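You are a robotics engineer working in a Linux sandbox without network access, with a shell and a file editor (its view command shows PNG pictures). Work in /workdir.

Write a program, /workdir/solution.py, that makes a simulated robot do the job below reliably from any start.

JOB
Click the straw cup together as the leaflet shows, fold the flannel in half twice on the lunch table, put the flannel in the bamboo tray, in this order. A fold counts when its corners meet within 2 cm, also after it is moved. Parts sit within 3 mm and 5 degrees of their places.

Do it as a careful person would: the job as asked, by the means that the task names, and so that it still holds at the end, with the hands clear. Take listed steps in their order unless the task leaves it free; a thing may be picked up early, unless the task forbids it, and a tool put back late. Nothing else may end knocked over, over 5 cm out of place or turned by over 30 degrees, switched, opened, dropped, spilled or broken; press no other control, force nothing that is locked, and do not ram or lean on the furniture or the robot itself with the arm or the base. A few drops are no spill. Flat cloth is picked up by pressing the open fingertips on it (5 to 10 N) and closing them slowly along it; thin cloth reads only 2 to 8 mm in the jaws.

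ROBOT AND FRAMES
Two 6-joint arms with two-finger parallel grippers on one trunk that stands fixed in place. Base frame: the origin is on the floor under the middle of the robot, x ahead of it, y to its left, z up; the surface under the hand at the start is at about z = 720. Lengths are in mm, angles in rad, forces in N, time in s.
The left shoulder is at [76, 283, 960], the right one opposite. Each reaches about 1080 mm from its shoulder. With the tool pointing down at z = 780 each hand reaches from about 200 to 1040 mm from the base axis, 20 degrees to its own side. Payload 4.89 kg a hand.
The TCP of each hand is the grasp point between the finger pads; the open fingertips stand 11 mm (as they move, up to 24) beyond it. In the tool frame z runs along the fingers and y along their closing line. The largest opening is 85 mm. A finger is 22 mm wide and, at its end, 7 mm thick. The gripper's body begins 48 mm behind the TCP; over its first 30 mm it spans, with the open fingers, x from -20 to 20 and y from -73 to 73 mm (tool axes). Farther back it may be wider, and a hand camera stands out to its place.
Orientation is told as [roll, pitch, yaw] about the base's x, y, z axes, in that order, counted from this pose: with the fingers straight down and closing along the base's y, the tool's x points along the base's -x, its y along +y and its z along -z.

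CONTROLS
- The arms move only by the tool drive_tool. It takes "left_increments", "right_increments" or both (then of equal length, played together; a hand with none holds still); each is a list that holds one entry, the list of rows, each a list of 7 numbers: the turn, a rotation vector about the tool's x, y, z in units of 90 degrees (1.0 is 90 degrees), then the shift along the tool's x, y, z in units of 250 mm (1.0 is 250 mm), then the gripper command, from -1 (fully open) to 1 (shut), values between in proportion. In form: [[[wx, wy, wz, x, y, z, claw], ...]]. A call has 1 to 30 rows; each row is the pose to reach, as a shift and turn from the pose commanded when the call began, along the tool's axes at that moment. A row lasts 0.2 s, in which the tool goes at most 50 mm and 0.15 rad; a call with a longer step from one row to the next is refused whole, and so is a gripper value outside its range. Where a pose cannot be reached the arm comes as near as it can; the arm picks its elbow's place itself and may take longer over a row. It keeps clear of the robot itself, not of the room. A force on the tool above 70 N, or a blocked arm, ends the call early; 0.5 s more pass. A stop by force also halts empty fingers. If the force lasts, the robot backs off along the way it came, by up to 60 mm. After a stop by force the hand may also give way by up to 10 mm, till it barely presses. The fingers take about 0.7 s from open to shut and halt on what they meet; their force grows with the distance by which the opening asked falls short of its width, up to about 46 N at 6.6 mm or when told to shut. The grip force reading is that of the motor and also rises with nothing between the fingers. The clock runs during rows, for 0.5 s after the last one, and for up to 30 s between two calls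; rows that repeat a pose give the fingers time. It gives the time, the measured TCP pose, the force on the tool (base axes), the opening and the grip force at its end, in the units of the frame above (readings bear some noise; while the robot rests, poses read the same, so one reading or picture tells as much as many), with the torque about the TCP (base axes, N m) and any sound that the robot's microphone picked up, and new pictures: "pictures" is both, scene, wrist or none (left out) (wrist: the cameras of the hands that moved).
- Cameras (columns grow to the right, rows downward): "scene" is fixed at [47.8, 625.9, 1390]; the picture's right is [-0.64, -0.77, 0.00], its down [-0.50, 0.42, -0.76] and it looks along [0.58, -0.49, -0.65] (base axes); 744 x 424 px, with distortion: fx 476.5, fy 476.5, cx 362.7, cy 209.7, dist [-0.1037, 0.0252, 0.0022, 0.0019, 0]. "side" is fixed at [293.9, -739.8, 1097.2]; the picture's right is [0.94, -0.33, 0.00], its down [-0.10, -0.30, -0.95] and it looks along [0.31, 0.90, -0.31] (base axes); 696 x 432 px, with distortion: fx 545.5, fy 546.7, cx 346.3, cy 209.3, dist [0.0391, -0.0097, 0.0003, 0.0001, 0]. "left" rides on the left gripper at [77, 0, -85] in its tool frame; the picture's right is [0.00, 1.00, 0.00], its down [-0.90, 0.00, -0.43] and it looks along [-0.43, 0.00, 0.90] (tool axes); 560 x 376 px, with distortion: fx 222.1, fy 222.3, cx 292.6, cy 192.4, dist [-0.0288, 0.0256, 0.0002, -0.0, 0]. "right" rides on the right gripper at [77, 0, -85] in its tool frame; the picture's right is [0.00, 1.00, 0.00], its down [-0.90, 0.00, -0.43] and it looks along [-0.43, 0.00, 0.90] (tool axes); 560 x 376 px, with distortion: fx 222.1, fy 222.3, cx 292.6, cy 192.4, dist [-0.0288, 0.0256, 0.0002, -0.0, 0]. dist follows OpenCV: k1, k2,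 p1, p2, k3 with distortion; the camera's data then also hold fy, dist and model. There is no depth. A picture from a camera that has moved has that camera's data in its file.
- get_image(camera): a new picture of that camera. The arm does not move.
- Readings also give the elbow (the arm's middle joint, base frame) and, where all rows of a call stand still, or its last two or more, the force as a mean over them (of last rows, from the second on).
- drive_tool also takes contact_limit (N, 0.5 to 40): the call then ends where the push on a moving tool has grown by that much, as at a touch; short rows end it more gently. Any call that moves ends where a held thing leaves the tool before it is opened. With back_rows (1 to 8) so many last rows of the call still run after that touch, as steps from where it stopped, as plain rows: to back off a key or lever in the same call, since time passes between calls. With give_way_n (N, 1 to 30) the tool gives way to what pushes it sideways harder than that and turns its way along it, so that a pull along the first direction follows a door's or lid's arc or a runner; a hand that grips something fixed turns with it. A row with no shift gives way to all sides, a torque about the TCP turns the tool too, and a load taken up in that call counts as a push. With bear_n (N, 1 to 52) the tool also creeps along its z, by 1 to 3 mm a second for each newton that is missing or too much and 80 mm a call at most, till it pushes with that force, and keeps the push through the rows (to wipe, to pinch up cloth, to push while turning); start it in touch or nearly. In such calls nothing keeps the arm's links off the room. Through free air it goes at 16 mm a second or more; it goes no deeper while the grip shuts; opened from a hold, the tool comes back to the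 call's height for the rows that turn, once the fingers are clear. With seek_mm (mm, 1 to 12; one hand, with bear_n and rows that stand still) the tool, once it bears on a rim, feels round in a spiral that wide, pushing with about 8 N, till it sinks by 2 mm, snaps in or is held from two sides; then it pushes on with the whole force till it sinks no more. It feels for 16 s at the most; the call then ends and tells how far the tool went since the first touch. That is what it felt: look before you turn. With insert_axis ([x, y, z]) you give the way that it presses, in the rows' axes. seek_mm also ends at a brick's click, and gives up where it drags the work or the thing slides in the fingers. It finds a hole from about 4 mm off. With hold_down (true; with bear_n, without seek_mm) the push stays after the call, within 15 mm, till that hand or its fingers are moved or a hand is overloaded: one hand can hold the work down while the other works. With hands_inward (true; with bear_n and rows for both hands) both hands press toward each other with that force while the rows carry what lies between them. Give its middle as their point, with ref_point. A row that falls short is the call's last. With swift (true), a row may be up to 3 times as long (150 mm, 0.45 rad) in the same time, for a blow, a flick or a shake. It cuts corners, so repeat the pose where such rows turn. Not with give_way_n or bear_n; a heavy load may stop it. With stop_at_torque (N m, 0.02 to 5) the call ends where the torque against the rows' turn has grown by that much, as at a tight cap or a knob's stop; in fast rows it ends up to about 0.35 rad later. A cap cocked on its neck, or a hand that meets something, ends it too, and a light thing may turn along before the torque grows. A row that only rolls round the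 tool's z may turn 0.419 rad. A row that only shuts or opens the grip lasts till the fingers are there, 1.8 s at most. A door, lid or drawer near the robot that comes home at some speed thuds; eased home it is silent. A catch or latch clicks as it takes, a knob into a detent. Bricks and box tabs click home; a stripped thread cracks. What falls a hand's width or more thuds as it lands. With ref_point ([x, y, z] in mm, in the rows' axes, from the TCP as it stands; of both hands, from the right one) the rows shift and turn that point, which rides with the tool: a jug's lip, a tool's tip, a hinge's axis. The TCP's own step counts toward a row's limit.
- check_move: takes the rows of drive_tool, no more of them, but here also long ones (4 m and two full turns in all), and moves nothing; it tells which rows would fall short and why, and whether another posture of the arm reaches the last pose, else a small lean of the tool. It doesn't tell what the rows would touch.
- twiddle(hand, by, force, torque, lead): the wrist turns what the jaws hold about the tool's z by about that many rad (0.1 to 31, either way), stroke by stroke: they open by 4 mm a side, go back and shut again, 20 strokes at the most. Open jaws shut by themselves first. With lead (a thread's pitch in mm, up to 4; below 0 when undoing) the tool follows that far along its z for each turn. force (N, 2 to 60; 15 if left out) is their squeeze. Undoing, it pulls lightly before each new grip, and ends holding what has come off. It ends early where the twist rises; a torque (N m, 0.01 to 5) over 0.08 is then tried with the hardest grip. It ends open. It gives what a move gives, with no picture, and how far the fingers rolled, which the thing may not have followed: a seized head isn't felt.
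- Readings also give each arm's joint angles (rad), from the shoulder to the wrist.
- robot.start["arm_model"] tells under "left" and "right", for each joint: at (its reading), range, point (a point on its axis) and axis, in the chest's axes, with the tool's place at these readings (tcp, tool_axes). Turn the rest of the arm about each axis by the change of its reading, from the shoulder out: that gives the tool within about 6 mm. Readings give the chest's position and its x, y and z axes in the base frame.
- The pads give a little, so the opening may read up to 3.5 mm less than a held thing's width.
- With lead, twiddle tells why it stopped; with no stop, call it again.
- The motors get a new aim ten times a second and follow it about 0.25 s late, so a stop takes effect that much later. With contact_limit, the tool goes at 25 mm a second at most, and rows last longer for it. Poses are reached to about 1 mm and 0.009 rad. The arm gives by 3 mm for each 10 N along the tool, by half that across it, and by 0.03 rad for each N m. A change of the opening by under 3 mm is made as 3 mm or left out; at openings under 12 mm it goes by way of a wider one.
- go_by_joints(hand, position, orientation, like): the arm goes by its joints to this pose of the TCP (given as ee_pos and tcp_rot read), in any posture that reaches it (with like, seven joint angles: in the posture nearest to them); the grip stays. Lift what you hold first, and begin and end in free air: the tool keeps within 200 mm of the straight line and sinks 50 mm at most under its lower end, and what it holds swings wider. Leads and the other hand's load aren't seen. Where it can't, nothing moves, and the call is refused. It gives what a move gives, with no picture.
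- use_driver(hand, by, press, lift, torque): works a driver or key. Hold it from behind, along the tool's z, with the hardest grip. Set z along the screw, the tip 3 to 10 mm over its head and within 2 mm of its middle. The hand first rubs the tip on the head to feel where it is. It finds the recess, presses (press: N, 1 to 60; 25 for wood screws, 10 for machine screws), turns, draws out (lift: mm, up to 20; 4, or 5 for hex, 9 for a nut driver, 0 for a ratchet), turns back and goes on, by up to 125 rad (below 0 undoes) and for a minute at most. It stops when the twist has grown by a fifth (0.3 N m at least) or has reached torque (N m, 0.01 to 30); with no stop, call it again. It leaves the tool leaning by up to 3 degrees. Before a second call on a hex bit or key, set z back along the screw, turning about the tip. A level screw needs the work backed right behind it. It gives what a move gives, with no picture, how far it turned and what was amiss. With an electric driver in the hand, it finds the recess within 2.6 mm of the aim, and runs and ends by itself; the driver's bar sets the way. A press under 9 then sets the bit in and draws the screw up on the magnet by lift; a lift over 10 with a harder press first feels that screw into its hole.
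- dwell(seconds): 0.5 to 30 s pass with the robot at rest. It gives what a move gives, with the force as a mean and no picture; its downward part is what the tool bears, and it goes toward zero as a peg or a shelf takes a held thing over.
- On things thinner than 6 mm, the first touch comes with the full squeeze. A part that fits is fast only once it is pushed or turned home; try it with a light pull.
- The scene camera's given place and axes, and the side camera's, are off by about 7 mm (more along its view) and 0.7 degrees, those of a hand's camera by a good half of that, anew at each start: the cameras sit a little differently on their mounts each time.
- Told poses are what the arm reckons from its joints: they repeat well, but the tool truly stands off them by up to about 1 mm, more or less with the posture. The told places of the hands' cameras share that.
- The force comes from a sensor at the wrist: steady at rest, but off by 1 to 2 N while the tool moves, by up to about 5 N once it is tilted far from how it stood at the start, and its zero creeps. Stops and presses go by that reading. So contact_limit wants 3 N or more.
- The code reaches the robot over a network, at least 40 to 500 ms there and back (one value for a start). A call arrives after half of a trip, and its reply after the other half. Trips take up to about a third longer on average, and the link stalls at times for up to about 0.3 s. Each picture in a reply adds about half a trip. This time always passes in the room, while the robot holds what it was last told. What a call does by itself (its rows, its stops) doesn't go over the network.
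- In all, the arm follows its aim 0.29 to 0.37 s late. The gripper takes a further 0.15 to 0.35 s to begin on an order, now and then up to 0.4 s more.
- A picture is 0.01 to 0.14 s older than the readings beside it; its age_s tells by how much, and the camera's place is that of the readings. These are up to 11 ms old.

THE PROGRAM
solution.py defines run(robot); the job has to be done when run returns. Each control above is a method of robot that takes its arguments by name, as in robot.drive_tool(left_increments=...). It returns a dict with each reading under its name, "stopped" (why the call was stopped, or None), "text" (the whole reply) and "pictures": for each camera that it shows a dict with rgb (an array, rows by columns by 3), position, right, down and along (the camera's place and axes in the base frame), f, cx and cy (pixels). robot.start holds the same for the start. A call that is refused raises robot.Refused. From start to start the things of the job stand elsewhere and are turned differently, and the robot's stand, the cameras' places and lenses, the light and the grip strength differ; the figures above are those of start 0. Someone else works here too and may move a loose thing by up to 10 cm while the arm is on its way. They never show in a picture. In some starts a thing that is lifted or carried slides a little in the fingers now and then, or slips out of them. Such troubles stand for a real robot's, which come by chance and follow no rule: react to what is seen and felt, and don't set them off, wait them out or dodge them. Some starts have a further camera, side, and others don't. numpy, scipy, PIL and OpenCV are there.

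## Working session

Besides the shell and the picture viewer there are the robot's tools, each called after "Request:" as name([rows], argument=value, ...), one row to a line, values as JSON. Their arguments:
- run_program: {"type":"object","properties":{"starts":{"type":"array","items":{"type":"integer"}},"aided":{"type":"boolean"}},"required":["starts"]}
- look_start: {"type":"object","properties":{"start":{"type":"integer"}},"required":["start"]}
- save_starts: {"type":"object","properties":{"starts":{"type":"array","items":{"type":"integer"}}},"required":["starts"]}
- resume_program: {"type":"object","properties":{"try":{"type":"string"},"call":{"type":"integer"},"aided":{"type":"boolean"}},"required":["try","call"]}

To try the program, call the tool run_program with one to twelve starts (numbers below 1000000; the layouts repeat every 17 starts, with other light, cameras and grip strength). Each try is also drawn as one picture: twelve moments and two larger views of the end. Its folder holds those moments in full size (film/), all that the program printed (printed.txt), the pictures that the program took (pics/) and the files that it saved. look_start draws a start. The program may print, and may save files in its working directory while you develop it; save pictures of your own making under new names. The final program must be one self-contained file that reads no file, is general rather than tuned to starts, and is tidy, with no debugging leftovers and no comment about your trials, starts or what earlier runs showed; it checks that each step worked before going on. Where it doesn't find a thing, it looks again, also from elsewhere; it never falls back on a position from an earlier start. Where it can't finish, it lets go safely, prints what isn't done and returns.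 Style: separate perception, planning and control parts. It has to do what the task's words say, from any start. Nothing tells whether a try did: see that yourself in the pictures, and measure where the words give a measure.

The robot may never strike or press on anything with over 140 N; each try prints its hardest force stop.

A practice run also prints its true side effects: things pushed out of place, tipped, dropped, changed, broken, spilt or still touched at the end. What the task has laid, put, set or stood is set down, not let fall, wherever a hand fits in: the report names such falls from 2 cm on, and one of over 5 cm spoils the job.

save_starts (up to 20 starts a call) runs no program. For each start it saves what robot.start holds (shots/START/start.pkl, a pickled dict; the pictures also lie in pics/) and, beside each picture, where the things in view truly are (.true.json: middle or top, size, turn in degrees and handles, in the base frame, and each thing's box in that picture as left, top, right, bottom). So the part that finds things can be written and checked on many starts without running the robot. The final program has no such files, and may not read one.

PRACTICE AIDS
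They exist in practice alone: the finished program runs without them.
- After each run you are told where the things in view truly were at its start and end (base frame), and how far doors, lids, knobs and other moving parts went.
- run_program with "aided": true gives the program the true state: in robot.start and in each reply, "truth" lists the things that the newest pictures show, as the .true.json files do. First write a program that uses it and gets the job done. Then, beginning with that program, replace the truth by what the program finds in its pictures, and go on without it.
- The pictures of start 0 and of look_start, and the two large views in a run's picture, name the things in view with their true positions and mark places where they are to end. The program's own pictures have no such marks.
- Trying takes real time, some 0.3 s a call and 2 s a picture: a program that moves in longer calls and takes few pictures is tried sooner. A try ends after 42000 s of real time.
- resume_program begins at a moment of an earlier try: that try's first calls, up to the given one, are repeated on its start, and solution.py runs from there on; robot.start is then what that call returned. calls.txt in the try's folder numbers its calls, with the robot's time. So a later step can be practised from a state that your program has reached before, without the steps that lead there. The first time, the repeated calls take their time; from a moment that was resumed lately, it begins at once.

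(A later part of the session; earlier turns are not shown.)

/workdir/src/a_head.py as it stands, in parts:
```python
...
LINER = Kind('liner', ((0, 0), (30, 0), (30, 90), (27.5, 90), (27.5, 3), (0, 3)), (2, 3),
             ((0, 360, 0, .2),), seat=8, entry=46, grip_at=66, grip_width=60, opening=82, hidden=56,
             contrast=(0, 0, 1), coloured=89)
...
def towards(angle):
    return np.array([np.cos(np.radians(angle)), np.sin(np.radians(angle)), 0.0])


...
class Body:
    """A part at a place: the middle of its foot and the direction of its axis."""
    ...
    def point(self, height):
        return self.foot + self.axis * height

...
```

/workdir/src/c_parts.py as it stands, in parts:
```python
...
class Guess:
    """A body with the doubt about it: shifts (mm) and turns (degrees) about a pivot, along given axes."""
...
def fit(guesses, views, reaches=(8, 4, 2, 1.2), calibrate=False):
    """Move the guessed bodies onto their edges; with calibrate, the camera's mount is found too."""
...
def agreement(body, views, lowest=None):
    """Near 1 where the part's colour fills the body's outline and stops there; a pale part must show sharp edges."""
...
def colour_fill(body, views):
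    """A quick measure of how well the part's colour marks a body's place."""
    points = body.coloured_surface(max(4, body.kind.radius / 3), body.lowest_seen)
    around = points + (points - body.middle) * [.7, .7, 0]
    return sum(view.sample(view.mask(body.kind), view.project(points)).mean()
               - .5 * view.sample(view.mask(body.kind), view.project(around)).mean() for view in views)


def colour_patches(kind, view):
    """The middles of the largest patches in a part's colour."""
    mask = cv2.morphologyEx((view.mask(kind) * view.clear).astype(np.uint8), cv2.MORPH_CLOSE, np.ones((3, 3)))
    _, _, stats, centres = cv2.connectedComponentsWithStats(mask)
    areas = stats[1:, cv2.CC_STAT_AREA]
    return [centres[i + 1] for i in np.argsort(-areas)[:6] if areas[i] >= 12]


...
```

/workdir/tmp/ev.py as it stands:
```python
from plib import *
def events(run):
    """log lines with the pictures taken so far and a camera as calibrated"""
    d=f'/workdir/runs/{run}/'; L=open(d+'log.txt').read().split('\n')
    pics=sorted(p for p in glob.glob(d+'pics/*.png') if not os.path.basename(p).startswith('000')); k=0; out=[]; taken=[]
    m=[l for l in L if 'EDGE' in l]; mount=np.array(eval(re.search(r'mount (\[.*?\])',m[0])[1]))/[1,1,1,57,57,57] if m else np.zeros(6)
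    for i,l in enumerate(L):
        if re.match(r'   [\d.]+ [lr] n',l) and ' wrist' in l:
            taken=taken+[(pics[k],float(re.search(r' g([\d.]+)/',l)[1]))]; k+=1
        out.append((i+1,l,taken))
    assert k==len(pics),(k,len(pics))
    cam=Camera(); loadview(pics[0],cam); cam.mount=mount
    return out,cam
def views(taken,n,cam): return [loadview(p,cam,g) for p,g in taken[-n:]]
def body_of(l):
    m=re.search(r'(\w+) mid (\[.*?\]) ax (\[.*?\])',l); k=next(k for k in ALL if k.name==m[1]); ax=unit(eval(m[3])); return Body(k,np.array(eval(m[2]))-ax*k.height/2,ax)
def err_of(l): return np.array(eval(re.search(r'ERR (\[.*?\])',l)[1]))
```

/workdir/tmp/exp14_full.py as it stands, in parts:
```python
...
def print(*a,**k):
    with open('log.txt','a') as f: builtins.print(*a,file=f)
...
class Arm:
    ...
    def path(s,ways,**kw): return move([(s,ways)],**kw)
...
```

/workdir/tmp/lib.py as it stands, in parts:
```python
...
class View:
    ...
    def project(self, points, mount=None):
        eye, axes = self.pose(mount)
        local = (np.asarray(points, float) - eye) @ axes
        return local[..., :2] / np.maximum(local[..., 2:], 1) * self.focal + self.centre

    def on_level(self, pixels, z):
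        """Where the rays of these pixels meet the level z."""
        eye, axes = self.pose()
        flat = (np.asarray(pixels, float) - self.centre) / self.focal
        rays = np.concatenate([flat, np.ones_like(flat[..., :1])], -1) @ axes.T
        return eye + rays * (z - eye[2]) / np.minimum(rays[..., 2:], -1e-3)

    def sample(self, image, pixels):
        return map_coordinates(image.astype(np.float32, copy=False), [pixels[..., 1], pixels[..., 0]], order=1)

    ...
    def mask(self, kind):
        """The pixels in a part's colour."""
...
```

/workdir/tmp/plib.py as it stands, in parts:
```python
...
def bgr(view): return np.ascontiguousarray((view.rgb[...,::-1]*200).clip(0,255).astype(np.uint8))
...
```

```bash
cd /workdir && sed -n '172,200p' runs/018_start23/log.txt | cut -c1-230; echo; sed -n '86,96p;140,178p' runs/018_start27/log.txt | cut -c1-220 | grep -v "search\|SEEN"
```

```text
<< bring_over_cup  lid mid [-1.1, -0.0, 24.2] ax [0.01, -0.0, -1.0]
   HELD lid mid [623.1, -431.9, 129.2] ax [-0.008, -0.002, 1.0] ERR [0.1, 0.1, 8.2] tilt 0/2
>> lower_into_cup lid mid [-1.1, -0.0, 24.2] ax [0.01, -0.0, -1.0]
   221.8 r n5 [544.2, -431.5, 152.3] > [543.6, -430.8, 151.5] y0 l1 F[0.1, 0.4, -0.5] g20.4/41.6  
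   223.5 r n3 [544.2, -431.5, 140.3] > [544.5, -431.5, 144.8] y-0 l1 F[-0.1, 0.3, -0.5] g20.4/41.5 5 stopped in row 3 (right hand): the force on the tool changed by as much as  
>> feel_for_hole
   227.5 r n3 [544.5, -431.5, 144.8] > [545.3, -431.6, 135.6] y0 l1 F[-0.2, 0.4, 3.7] g20.4/41.3 12 4 [-0.013999542671148512, 0.00499948917673762, 0.9998895028516753] stopped in row 3 (right hand): it sank and bears again, or is h
   228.8 r n1 [545.3, -431.6, 136.7] > [545.3, -431.6, 136.0] y0 l1 F[0.2, 0.0, 1.2] g20.4/42.0  
<< lower_into_cup  False
   230.3 r n2 [545.3, -431.6, 161.0] > [545.5, -431.8, 160.2] y0 l1 F[0.5, 0.1, -0.9] g20.4/41.7  
>> bring_over_cup lid mid [-1.1, -0.0, 24.2] ax [0.01, -0.0, -1.0]
>> sight_cup liner . 38.25
   233.1 r n7 [621.3, -431.6, 154.2] > [621.5, -431.8, 153.0] y-0 l1 F[-0.7, 0.1, -1.4] g20.4/41.7 wrist  
   AGREE -0.03 liner mid [546.5, -431.8, 53.0] ax [0.0, 0.0, 1.0] ERR [-75.5, 0.2, -17.0] tilt 0/1
<< search_seated liner None
>> search_widely holder
   236.9 r n11 [600.0, -210.0, 335.0] > [600.3, -210.0, 334.7] y-0 l0 F[0.0, 0.3, -1.3] g20.4/41.9 wrist  
<< search_seated liner None
   240.1 r n8 [600.0, -210.0, 335.0] > [600.2, -210.5, 334.7] y-0 l25 F[0.8, -0.1, -2.0] g20.4/42.2 wrist  
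<< search_seated liner None
   243.9 r n11 [520.0, -480.0, 335.0] > [520.1, -480.3, 334.3] y0 l15 F[0.8, 0.5, -1.5] g20.4/41.8 wrist  
<< search_seated liner None
   248.3 r n14 [650.0, -50.0, 335.0] > [650.9, -50.0, 334.1] y30 l10 F[0.3, -0.5, -1.2] g20.4/41.8 wrist  
<< search_seated liner None
   253.3 r n17 [600.0, -350.0, 335.0] > [600.2, -349.9, 334.3] y-70 l10 F[0.0, 0.9, -1.1] g20.4/42.3 wrist  
<< search_seated liner None
!! search_widely: the holder is nowhere to be seen
!! sight_cup: the holder is nowhere to be seen
!! bring_over_cup: the holder is nowhere to be seen

   106.2 r n22 [624.6, -469.8, 175.3] > [624.3, -470.0, 175.7] y0 l0 F[-0.5, 0.2, 0.2] g58.0/42.0 wrist  
   AGREE 0.93 holder mid [547.5, -469.7, 23.0] ax [0.0, 0.0, 1.0] ERR [0.5, 0.3, 0.0] tilt 0/0
<< sight_cup  .
<< bring_over_cup  liner mid [-0.8, 0.3, 40.5] ax [-0.008, -0.002, -1.0]
   HELD liner mid [625.2, -469.9, 135.2] ax [0.004, 0.002, 1.0] ERR [0.2, 1.1, 2.2] tilt 0/0
>> lower_into_cup liner mid [-0.8, 0.3, 40.5] ax [-0.008, -0.002, -1.0]
   107.8 r n5 [546.4, -469.9, 173.5] > [549.5, -469.6, 175.5] y0 l1 F[0.2, 0.2, -0.2] g18.5/1.8 stopped in row 4 (right hand): the held thing left the tool; the commanded  
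!! lower_into_cup: a move was stopped: stopped in row 4 (right hand): the held thing left the tool; the commanded pose is now the measured one
!! add: a move was stopped: stopped in row 4 (right hand): the held thing left the tool; the commanded pose is now the measured one
>> let_go
   154.9 r n2 [783.1, -486.2, 38.4] > [783.3, -485.5, 38.5] y-6 l22 F[1.1, -0.9, 1.1] g58.4/44.1  
<< pick_up  (liner mid [28.9, 0.0, 19.5] ax [-0.929, 0.0, -0.371], Way([783.1, -486.2, 38.4] yaw -6 lean 22))
>> bring_over_cup liner mid [28.9, 0.0, 19.5] ax [-0.929, 0.0, -0.371]
   156.8 r n6 [783.1, -486.2, 188.0] > [783.2, -486.7, 188.0] y-6 l22 F[1.0, -0.9, 0.0] g58.4/44.1  
   161.2 r n18 [547.5, -462.5, 201.1] > [548.2, -462.5, 201.4] y-90 l68 F[-2.9, 0.0, 2.0] g58.4/44.1 wrist  
<< bring_over_cup  liner mid [27.9, 0.1, 18.8] ax [-0.924, -0.0, -0.382]
   HELD liner mid [548.4, -469.5, 168.5] ax [-0.003, 0.01, 1.0] ERR [0.4, 3.5, 2.5] tilt 1/0
>> lower_into_cup liner mid [27.9, 0.1, 18.8] ax [-0.924, -0.0, -0.382]
   162.6 r n3 [547.4, -463.2, 166.0] > [547.8, -463.2, 166.1] y-90 l67 F[-3.2, -0.5, 2.4] g58.4/43.2  
   164.9 r n8 [547.4, -463.2, 128.0] > [548.1, -463.3, 127.9] y-90 l67 F[-3.1, -0.2, 2.2] g58.4/43.5 5  
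   166.0 r n2 [547.0, -463.2, 128.0] > [547.1, -463.0, 127.7] y-90 l67 F[-2.6, -0.3, 2.4] g58.4/43.6  
   167.2 r n2 [547.6, -463.6, 128.0] > [548.1, -463.4, 127.6] y-90 l67 F[-2.8, 0.0, 2.2] g58.4/43.3  
   168.2 r n2 [547.2, -463.6, 128.0] > [548.1, -463.4, 127.6] y-90 l67 F[-2.7, 0.0, 2.4] g58.4/44.0  
   171.4 r n14 [547.2, -463.6, 74.0] > [547.9, -463.1, 87.8] y-90 l67 F[-3.3, 0.4, 2.6] g58.4/43.4 9 stopped in row 13 (right hand): the force on the tool changed by as much as 
   172.6 r n4 [547.9, -463.1, 74.0] > [547.5, -463.0, 87.2] y-90 l68 F[-2.9, 0.2, 2.6] g58.4/43.7 9 stopped in row 3 (right hand): the force on the tool changed by as much as  
<< lower_into_cup  True
>> press 14.00 2.00 .
   173.7 r n2 [547.5, -463.0, 86.2] > [547.4, -462.7, 87.1] y-90 l68 F[-3.5, 0.4, 5.4] g58.4/42.9  
   174.8 r n2 [547.5, -463.0, 85.1] > [547.1, -462.6, 86.8] y-90 l68 F[-3.8, 2.7, 7.8] g58.4/43.6  
   175.9 r n2 [547.5, -463.0, 83.8] > [547.3, -462.5, 86.2] y-90 l68 F[-5.1, 3.3, 10.7] g58.4/43.4  
   177.0 r n2 [547.5, -463.0, 83.0] > [547.4, -462.6, 86.1] y-90 l68 F[-5.1, 2.9, 10.5] g58.4/43.4  
   178.1 r n2 [547.5, -463.0, 82.2] > [547.1, -462.3, 85.7] y-90 l68 F[-4.5, 3.3, 13.6] g58.4/43.7  
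   179.0 r n1 [547.5, -463.0, 85.7] > [547.7, -463.1, 86.6] y-90 l68 F[-3.6, 1.4, 4.9] g58.4/43.2  
   180.5 r n2 [547.5, -463.0, 85.7] > [547.5, -463.1, 85.7] y-90 l68 F[-3.2, -0.4, 2.6] g81.9/0.2  
   182.8 r n8 [547.4, -412.1, 186.7] > [547.7, -412.4, 186.5] y-90 l68 F[-2.6, -0.2, 2.0] g81.9/0.0  
>> press_from_above liner .
   188.1 r n23 [547.5, -463.0, 179.5] > [547.6, -463.7, 179.8] y67 l8 F[-0.5, 0.3, 0.4] g51.2/0.0  
   189.8 r n5 [547.5, -469.9, 140.5] > [547.9, -470.0, 140.9] y88 l0 F[-0.2, 0.4, 0.4] g51.2/0.0  
   192.1 r n7 [547.5, -469.9, 112.5] > [549.0, -470.3, 117.8] y89 l0 F[-0.1, 0.1, 1.3] g51.2/0.4 6 stopped in row 7 (right hand): the force on the tool changed by as much as  
>> press 22.00 0.40 .
   193.4 r n3 [549.0, -470.3, 114.8] > [548.4, -470.0, 117.4] y89 l0 F[0.0, 0.5, 4.5] g51.7/1.4  
   194.7 r n3 [549.0, -470.3, 110.7] > [548.5, -470.1, 116.1] y89 l0 F[-0.5, 1.0, 12.3] g52.1/3.2  
   196.7 r n3 [549.0, -470.3, 107.7] > [548.0, -470.3, 115.8] y89 l0 F[-2.4, 0.9, 19.3] g51.7/3.5  
   197.8 r n2 [549.0, -470.3, 106.8] > [548.6, -470.4, 116.0] y89 l0 F[-1.5, 0.5, 21.3] g49.1/5.5  
   198.7 r n1 [549.0, -470.3, 113.0] > [548.1, -470.4, 116.6] y89 l0 F[-0.1, -0.5, 9.1] g48.3/0.7  
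   199.6 r n1 [549.0, -470.3, 115.6] > [548.4, -470.2, 117.4] y89 l0 F[-0.5, 0.3, 3.7] g48.1/0.1  
   200.4 r n1 [549.0, -470.3, 155.6] > [548.1, -470.2, 155.4] y89 l0 F[0.0, 0.1, -0.8] g51.2/0.6 stopped in row 1 (right hand): the held thing left the tool; the commanded  
!! press_from_above: a move was stopped: stopped in row 1 (right hand): the held thing left the tool; the commanded pose is now the measured one
!! add: a move was stopped: stopped in row 1 (right hand): the held thing left the tool; the commanded pose is now the measured one
```

```bash
cd /workdir && grep -h -B3 "AGREE 0.[0-4]" runs/018_start{20,25,28,29}/log.txt | grep "AGREE\|>> sight\| 6  " | cut -c1-150; echo; sed -n '215,246p' runs/018_start22/log.txt | cut -c1-170 | grep -v "^   [0-9]"; echo; sed -n '284,303p;326,331p' runs/018_start17/log.txt | cut -c1-240
```

```text
   101.3 r n10 [761.1, -222.0, 92.7] > [761.6, -222.9, 92.8] y90 l0 F[-0.2, -0.7, 0.3] g84.8/0.0 6  
   AGREE 0.32 liner mid [761.4, -221.9, 53.0] ax [-0.002, 0.008, 1.0] ERR [0.4, 0.1, 0.0] tilt 0/0
>> sight_cup straw . 27.10
   AGREE 0.35 straw mid [548.8, -479.9, 79.0] ax [0.0, 0.0, 1.0] ERR [0.8, -0.9, 0.0] tilt 0/0
   106.5 r n10 [739.1, -118.6, 92.7] > [738.6, -118.3, 93.0] y90 l0 F[0.2, -0.7, -0.5] g82.4/0.0 6  
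   AGREE 0.39 liner mid [739.5, -117.2, 53.0] ax [0.008, -0.011, 1.0] ERR [1.5, 1.8, 0.0] tilt 1/0
>> sight_cup straw . 26.20
   AGREE 0.36 straw mid [548.6, -370.6, 79.0] ax [0.0, 0.0, 1.0] ERR [0.6, 0.4, 0.0] tilt 0/0
>> sight_cup straw . 26.29
   AGREE 0.36 straw mid [548.9, -370.8, 79.0] ax [0.0, 0.0, 1.0] ERR [0.9, 0.2, 0.0] tilt 0/0
   100.8 r n10 [739.7, -267.7, 92.7] > [739.3, -267.5, 93.0] y90 l0 F[0.3, 0.0, -0.3] g82.1/0.1 6  
   AGREE 0.38 liner mid [740.3, -266.3, 53.0] ax [0.003, -0.014, 1.0] ERR [0.3, 0.7, 0.0] tilt 1/0
   152.7 r n30 [736.9, -363.5, 27.9] > [737.0, -363.7, 28.3] y-50 l0 F[0.1, 0.5, 0.0] g82.8/0.0 6  
   AGREE 0.08 band mid [737.1, -364.2, 15.0] ax [-0.0, -0.0, 1.0] ERR [16.1, -61.2, 0.0] tilt 0/0
>> sight_cup straw . 26.20
   AGREE 0.42 straw mid [547.4, -520.5, 79.0] ax [0.0, 0.0, 1.0] ERR [-0.6, -0.5, 0.0] tilt 0/0
   105.1 r n10 [690.8, -117.6, 92.7] > [690.4, -117.5, 92.0] y90 l0 F[-0.1, 0.0, 0.1] g82.5/0.1 6  
   AGREE 0.42 liner mid [690.7, -117.7, 53.0] ax [0.001, 0.007, 1.0] ERR [0.7, -0.7, 0.0] tilt 0/0
   207.1 r n9 [600.9, -120.4, 47.3] > [601.3, -121.4, 46.4] y-30 l0 F[-0.3, 0.5, 0.1] g48.5/0.1 6  
   AGREE 0.49 lid mid [601.2, -120.4, 22.0] ax [0.014, -0.007, 1.0] ERR [1.2, -0.4, 0.0] tilt 1/0
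>> sight_cup straw . 26.00
   AGREE 0.45 straw mid [497.9, -373.1, 79.0] ax [0.0, 0.0, 1.0] ERR [0.9, -0.1, 0.0] tilt 0/0

>> look_closely holder
<< search holder holder mid [545.7, -424.9, 24.9] ax [-0.003, 0.002, 1.0] ERR [-0.3, 1.1, 1.9] tilt 0/0
<< look_closely  holder mid [545.6, -424.5, 23.0] ax [0.0, 0.0, 1.0] ERR [-0.4, 1.5, 0.0] tilt 0/0
>> assemble
>> add liner
>> sight_cup holder . 24
   AGREE 0.94 holder mid [545.6, -424.9, 23.0] ax [0.0, 0.0, 1.0] ERR [-0.4, 1.1, 0.0] tilt 0/0
<< sight_cup  .
   SEEN holder mid [545.6, -424.9, 23.0] ax [0.0, 0.0, 1.0] ERR [-0.4, 1.1, 0.0] tilt 0/0
>> pick_up liner
>> reach_for liner
>> look_closely liner
>> search_widely liner
<< search liner None
<< search liner None
<< search liner None
<< search liner None
<< search liner None
!! search_widely: the liner is nowhere to be seen
!! look_closely: the liner is nowhere to be seen
!! reach_for: the liner is nowhere to be seen
!! pick_up: the liner is nowhere to be seen

   316.5 r n15 [600.0, -284.8, 117.0] > [599.7, -284.7, 116.8] y-75 l0 F[0.5, -0.4, -0.2] g60.3/0.0 wrist  
   318.7 r n6 [518.9, -306.6, 117.0] > [518.4, -306.7, 116.8] y-75 l0 F[0.3, 0.0, -0.2] g60.3/0.1 wrist  
   320.9 r n6 [547.8, -252.2, 117.0] > [548.3, -252.4, 116.7] y-75 l0 F[0.4, -0.3, -0.3] g60.3/0.0 wrist  
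<< search mouthpiece mouthpiece mid [548.1, -251.5, 21.8] ax [-0.003, 0.008, 1.0] ERR [0.1, 0.5, -1.2] tilt 1/0
<< look_closely  mouthpiece mid [548.0, -251.4, 23.0] ax [0.0, 0.0, 1.0] ERR [-0.0, 0.6, 0.0] tilt 0/0
   324.6 r n3 [548.0, -251.4, 117.0] > [548.4, -251.3, 116.7] y-75 l0 F[0.2, 0.2, -0.2] g38.5/0.0  
   328.8 r n17 [548.0, -251.4, 34.5] > [548.4, -251.2, 34.2] y-75 l0 F[0.0, 0.0, 0.0] g38.5/0.0 6  
   330.2 r n3 [548.0, -251.4, 34.5] > [548.4, -251.2, 34.4] y-75 l0 F[0.1, -0.3, 0.2] g38.5/0.0 wrist  
   AGREE 0.95 mouthpiece mid [548.3, -251.5, 23.0] ax [-0.011, 0.014, 1.0] ERR [0.3, 0.5, 0.0] tilt 1/0
<< reach_for  (mouthpiece mid [548.0, -251.4, 23.0] ax [0.0, 0.0, 1.0] ERR [-0.0, 0.6, 0.0] tilt 0/0, Way([548.0, -251.4, 34.5] yaw -75 lean 0))
   332.2 r n2 [548.0, -251.4, 34.5] > [548.4, -251.2, 34.3] y-75 l0 F[-0.1, -0.1, 0.0] g14.8/46.1  
<< pick_up  (mouthpiece mid [-0.1, 0.0, 11.3] ax [0.0, 0.0, -1.0], Way([548.0, -251.4, 34.5] yaw -75 lean 0))
>> bring_over_cup mouthpiece mid [-0.1, 0.0, 11.3] ax [0.0, 0.0, -1.0]
>> sight_cup straw . 26.30
   336.9 r n19 [524.7, -425.8, 185.3] > [524.2, -425.5, 184.5] y-0 l0 F[0.5, 0.5, -0.2] g11.5/40.3 wrist  
   AGREE 0.38 straw mid [448.0, -425.6, 79.0] ax [0.0, 0.0, 1.0] ERR [-0.0, 0.4, 0.0] tilt 0/0
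<< sight_cup  .
   SEEN straw mid [448.0, -425.6, 79.0] ax [0.0, 0.0, 1.0] ERR [-0.0, 0.4, 0.0] tilt 0/0
!! bring_over_cup: the mouthpiece has slipped out of the fingers
!! add: the mouthpiece has slipped out of the fingers
>> add mouthpiece
>> pick_up mouthpiece
>> reach_for mouthpiece
>> look_closely mouthpiece
!! look_closely: the right hand does not reach
!! reach_for: the right hand does not reach
```

```bash
cd /workdir && sed -n '304,330p' runs/018_start17/log.txt | cut -c1-200 | grep -v "SEEN\|EDGE"; cat > tmp/t14.py <<'E'
from ev import *
E,cam=events('018_start22'); ims=[]
for ln in (190,229,231,233):
    i,l,t=E[ln]; v,=views(t,1,cam); im=bgr(v); m=v.mask(LINER)
    cs=cv2.findContours(m.astype(np.uint8),cv2.RETR_LIST,cv2.CHAIN_APPROX_NONE)[0]; cv2.drawContours(im,cs,-1,(0,0,255),1)
    b,=fit([Guess(Body(LINER,np.array([734,-216,8.]),Z),(5,5,0))],[v]); print(ln,b.foot,agreement(b,[v]),colour_fill(b,[v]),[v.on_level(p,98).round() for p in colour_patches(LINER,v)])
    ims.append(im)
cv2.imwrite('tmp/o.png',np.vstack([np.hstack(ims[:2]),np.hstack(ims[2:])]))
E
python3 tmp/t14.py
```

```text
>> let_go
>> let_go
   343.9 r n30 [524.2, -425.5, 67.1] > [524.5, -425.5, 67.8] y-0 l0 F[0.2, -0.2, 0.1] g11.5/40.4 5  
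   345.7 r n10 [524.2, -425.5, 28.0] > [524.1, -425.9, 54.7] y-0 l0 F[0.5, -0.1, 0.0] g11.5/40.1 5 stopped in row 5 (right hand): the force on the tool changed by as much as  
   347.5 r n3 [524.1, -425.9, 54.7] > [524.1, -425.9, 54.7] y-0 l0 F[0.4, -0.2, -0.3] g35.5/0.0  
   349.8 r n7 [524.1, -425.9, 215.0] > [524.4, -425.7, 215.9] y-0 l0 F[0.2, 0.3, -0.5] g35.5/0.0  
>> take_stock
   353.4 r n14 [553.1, -323.0, 245.0] > [553.6, -323.2, 245.0] y-77 l0 F[0.6, -0.4, -0.2] g85.1/0.1 wrist  
   357.8 r n16 [566.2, -301.8, 245.0] > [566.8, -301.5, 245.1] y13 l0 F[0.1, -0.4, -0.1] g85.1/0.0 wrist  
   362.0 r n16 [545.1, -288.7, 245.0] > [545.2, -288.7, 245.3] y103 l0 F[0.8, 0.2, -0.4] g85.1/0.1 wrist  
<< search_seated lid lid mid [448.4, -426.2, 103.0] ax [0.0, 0.0, 1.0] ERR [0.4, -0.2, 0.0] tilt 0/0
<< search mouthpiece mouthpiece mid [515.7, -426.3, 15.1] ax [0.203, -0.002, 0.979] ERR [-0.3, 4.7, 8.1] tilt 12/102
<< search cover cover mid [549.9, -322.1, 40.9] ax [-0.0, 0.001, 1.0] ERR [0.9, -0.1, -1.1] tilt 0/0
<< find_rectangle (., ., .) Rect([597.5, -247.8, 8.0] 177.5)
>> add mouthpiece
>> pick_up mouthpiece
>> reach_for mouthpiece
>> look_closely mouthpiece
!! look_closely: the right hand does not reach
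190 [ 731.79 -221.78    8.  ] 0.06100763935357966 0.09627364 [array([895., -54.,  98.]), array([ 753., -162.,   98.]), array([ 500., -195.,   98.]), array([ 456., -156.,   98.]), array([579., -50.,  98.]), array([606., -71.,  98.])]
229 [ 734. -216.    8.] 0.0 0.07390768 [array([ 545., -423.,   98.]), array([ 479., -384.,   98.]), array([ 443., -351.,   98.]), array([ 683., -364.,   98.]), array([ 676., -387.,   98.]), array([ 680., -379.,   98.])]
231 [ 734. -216.    8.] 0.0 0.07390768 [array([ 545., -423.,   98.]), array([ 479., -384.,   98.]), array([ 443., -351.,   98.]), array([ 683., -364.,   98.]), array([ 676., -387.,   98.]), array([ 680., -379.,   98.])]
233 [ 737.54 -217.59    8.  ] -0.3325549364089966 -0.022069748 [array([ 746., -166.,   98.]), array([ 541., -385.,   98.]), array([ 889., -143.,   98.]), array([ 458., -493.,   98.]), array([ 519., -363.,   98.]), array([951., -42.,  98.])]
```

View /workdir/tmp/o.png

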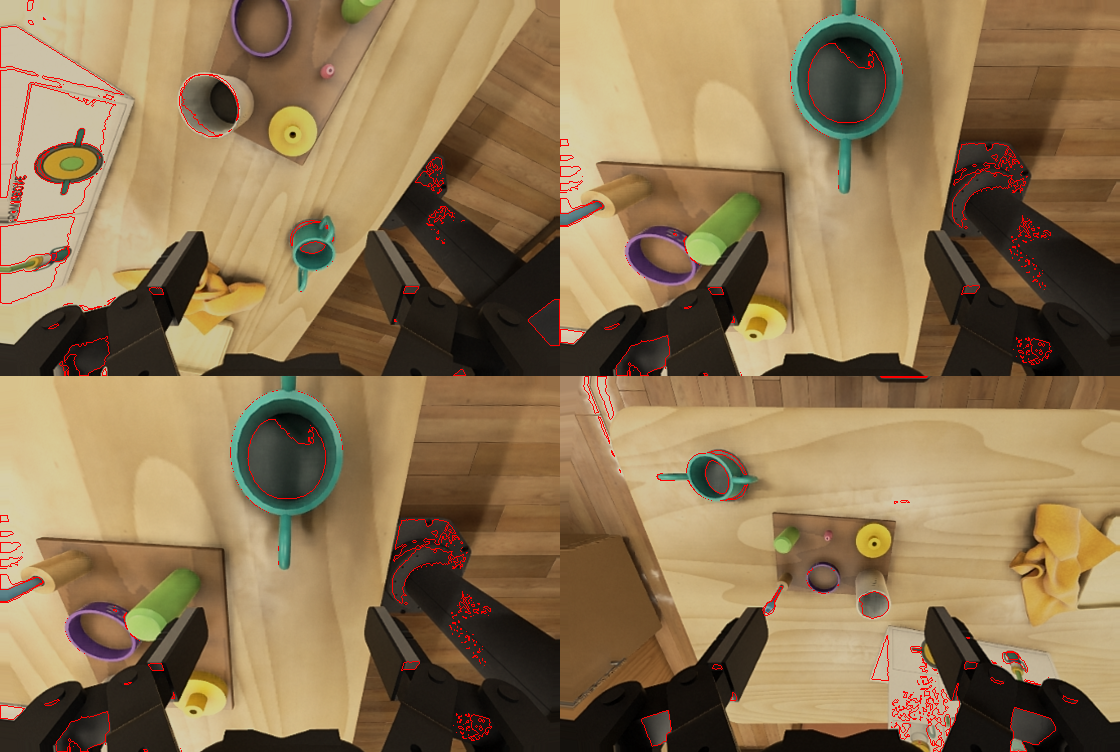

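```bash
cd /workdir && cat > tmp/t15.py <<'E'
from ev import *
for d in sorted(glob.glob('/workdir/runs/01[678]_start*')):
    run=os.path.basename(d)
    try: E,cam=events(run)
    except Exception as e: print(run,'x'); continue
    ls=[e for e in E if 'SEEN liner' in e[1] and 'ERR' in e[1]] or [e for e in E if 'search liner liner' in e[1]]
    if not ls: 
        if run!='018_start22': continue
        truth=np.array([746,-168,53.]); t=next(e for e in E if 'EDGE' in e[1])[2]
    else:
        truth=body_of(ls[0][1]).middle-err_of(ls[0][1]); t=next((e for e in E if 'EDGE' in e[1]),ls[0])[2]
    out=[]
    for v in views(t,len(t),cam)[:2]+views(t,3,cam):
        b,=fit([Guess(Body(LINER,truth-45*Z,Z),(3,3,1),(3,3,0))],[v])
        ring=b.point(90)+28.75*np.array([towards(a) for a in range(0,360,10)]); q=v.project(ring)
        if (q<3).any() or (q>v.size-3).any(): continue
        tab=v.saturation[v.clear&(v.value>.8)]
        out.append(f'{np.median(v.sample(v.saturation,q)):.2f}/{np.median(v.sample(v.value,q)):.2f}/t{np.median(tab):.2f}')
    print(run,cam.gains[0]/cam.gains,' '.join(out))
E
python3 tmp/t15.py
```

```text
016_start0 [1.   1.02 1.06] 0.14/0.99/t0.37 0.12/1.07/t0.39 0.07/1.08/t0.38 0.08/1.13/t0.39 0.12/0.89/t0.39
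016_start10 [1.   1.01 1.06] 0.17/0.97/t0.37 0.06/0.17/t0.37 0.16/1.03/t0.38 0.18/0.91/t0.38 0.17/1.04/t0.38
016_start4 [1.   1.02 1.07] 0.19/0.98/t0.38 0.17/1.00/t0.39 0.11/1.09/t0.40 0.12/1.08/t0.39 0.14/0.98/t0.39
017_start1 [1.   0.96 0.97] 0.16/0.83/t0.37 0.13/0.97/t0.39 0.08/1.05/t0.39 0.11/0.96/t0.38 0.11/0.92/t0.39
017_start10 [1.   1.01 1.06] 0.15/0.99/t0.37 0.09/0.16/t0.37 0.19/0.95/t0.39 0.23/0.93/t0.37 0.20/1.04/t0.38
017_start14 [1.   0.97 0.94] 0.07/0.96/t0.37 0.07/1.03/t0.39 0.05/1.13/t0.38 0.05/1.02/t0.37 0.06/0.96/t0.38
017_start2 [1.   1.09 1.18] 0.14/1.04/t0.38 0.14/1.07/t0.40 0.14/1.04/t0.38 0.14/1.07/t0.40
017_start3 [1.   1.01 1.06] 0.12/0.92/t0.34 0.17/0.91/t0.35 0.11/0.98/t0.36 0.13/0.88/t0.35 0.12/0.91/t0.37
017_start5 [1.   1.05 1.11] 0.16/0.94/t0.35 0.17/0.92/t0.38 0.11/1.06/t0.40 0.13/0.94/t0.39 0.14/0.90/t0.39
017_start6 [1.   0.98 0.92] 0.13/0.97/t0.37 0.14/0.90/t0.37 0.04/1.06/t0.38 0.08/0.89/t0.38 0.10/0.92/t0.38
017_start7 [1.   1.04 1.13] 0.18/0.96/t0.38 0.16/1.02/t0.40 0.14/1.09/t0.41 0.14/1.05/t0.39 0.15/1.03/t0.39
017_start8 [1.   0.93 0.91] 0.10/0.99/t0.37 0.10/1.03/t0.37 0.03/1.14/t0.38 0.06/0.99/t0.38 0.07/1.03/t0.39
017_start9 [1.   1.06 1.11] 0.18/0.92/t0.38 0.19/0.95/t0.39 0.12/1.08/t0.41 0.15/0.92/t0.38 0.14/0.93/t0.40
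018_start17 x
018_start18 [1.   1.03 1.05] 0.16/0.93/t0.37 0.11/1.06/t0.38 0.10/1.15/t0.39 0.11/1.02/t0.38 0.11/1.02/t0.39
018_start19 [1.   1.06 1.1 ] 0.10/1.01/t0.38 0.12/1.02/t0.40 0.07/1.13/t0.39 0.09/1.03/t0.38 0.09/1.02/t0.39
018_start20 [1.   1.01 1.02] 0.13/0.98/t0.37 0.15/0.86/t0.37 0.07/1.05/t0.39 0.11/0.91/t0.38 0.13/0.89/t0.38
018_start21 [1.   0.99 0.96] 0.11/1.00/t0.37 0.09/1.05/t0.38 0.06/1.06/t0.38 0.08/1.00/t0.38 0.08/1.00/t0.38
018_start22 [1.   1.05 1.21] 0.20/0.96/t0.36 0.22/0.92/t0.41 0.18/1.03/t0.40 0.21/0.94/t0.39 0.19/0.98/t0.40
018_start23 [1.   1.03 1.05] 0.13/0.97/t0.35 0.15/0.98/t0.37 0.08/1.06/t0.37 0.12/0.97/t0.36 0.12/1.01/t0.37
018_start24 [1.   1.03 1.07] 0.14/0.99/t0.39 0.15/1.03/t0.39 0.10/1.13/t0.41 0.11/1.08/t0.39 0.13/1.05/t0.40
018_start25 [1.   0.98 1.01] 0.14/0.93/t0.37 0.13/0.94/t0.38 0.07/1.11/t0.39 0.10/0.92/t0.38 0.11/0.93/t0.39
018_start27 [1.   1.01 1.09] 0.13/1.05/t0.37 0.09/0.87/t0.37 0.18/1.00/t0.38 0.21/1.03/t0.37 0.18/1.02/t0.37
018_start28 [1.   1.   1.02] 0.18/0.95/t0.37 0.15/0.97/t0.38 0.09/1.03/t0.39 0.13/0.90/t0.38 0.13/0.91/t0.39
018_start29 [1.   1.08 1.23] 0.20/0.92/t0.37 0.19/1.02/t0.39 0.16/1.07/t0.38 0.17/0.98/t0.38 0.17/0.95/t0.39
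```

```bash
cd /workdir; wc -l src/*.py; ls runs | tail -20; cat tmp/build.py
```

```text
  213 src/a_head.py
   98 src/b_view.py
  278 src/c_parts.py
  147 src/d_table.py
  212 src/e_plan.py
  133 src/f_clothplan.py
  215 src/g_control.py
  379 src/h_cup.py
  187 src/i_flannel.py
   23 src/j_run.py
 1885 total
017_start14
017_start2
017_start3
017_start5
017_start6
017_start7
017_start8
017_start9
018_start17
018_start18
018_start19
018_start20
018_start21
018_start22
018_start23
018_start24
018_start25
018_start27
018_start28
018_start29
import glob,sys
src=''.join(open(f).read() for f in sorted(glob.glob('/workdir/src/[a-y]_*.py')))
for extra in sys.argv[1:]: src+=open(f'/workdir/tmp/{extra}.py').read()
open('/workdir/solution.py','w').write(src); compile(src,'solution.py','exec'); print(len(src.split('\n')),'lines')
```

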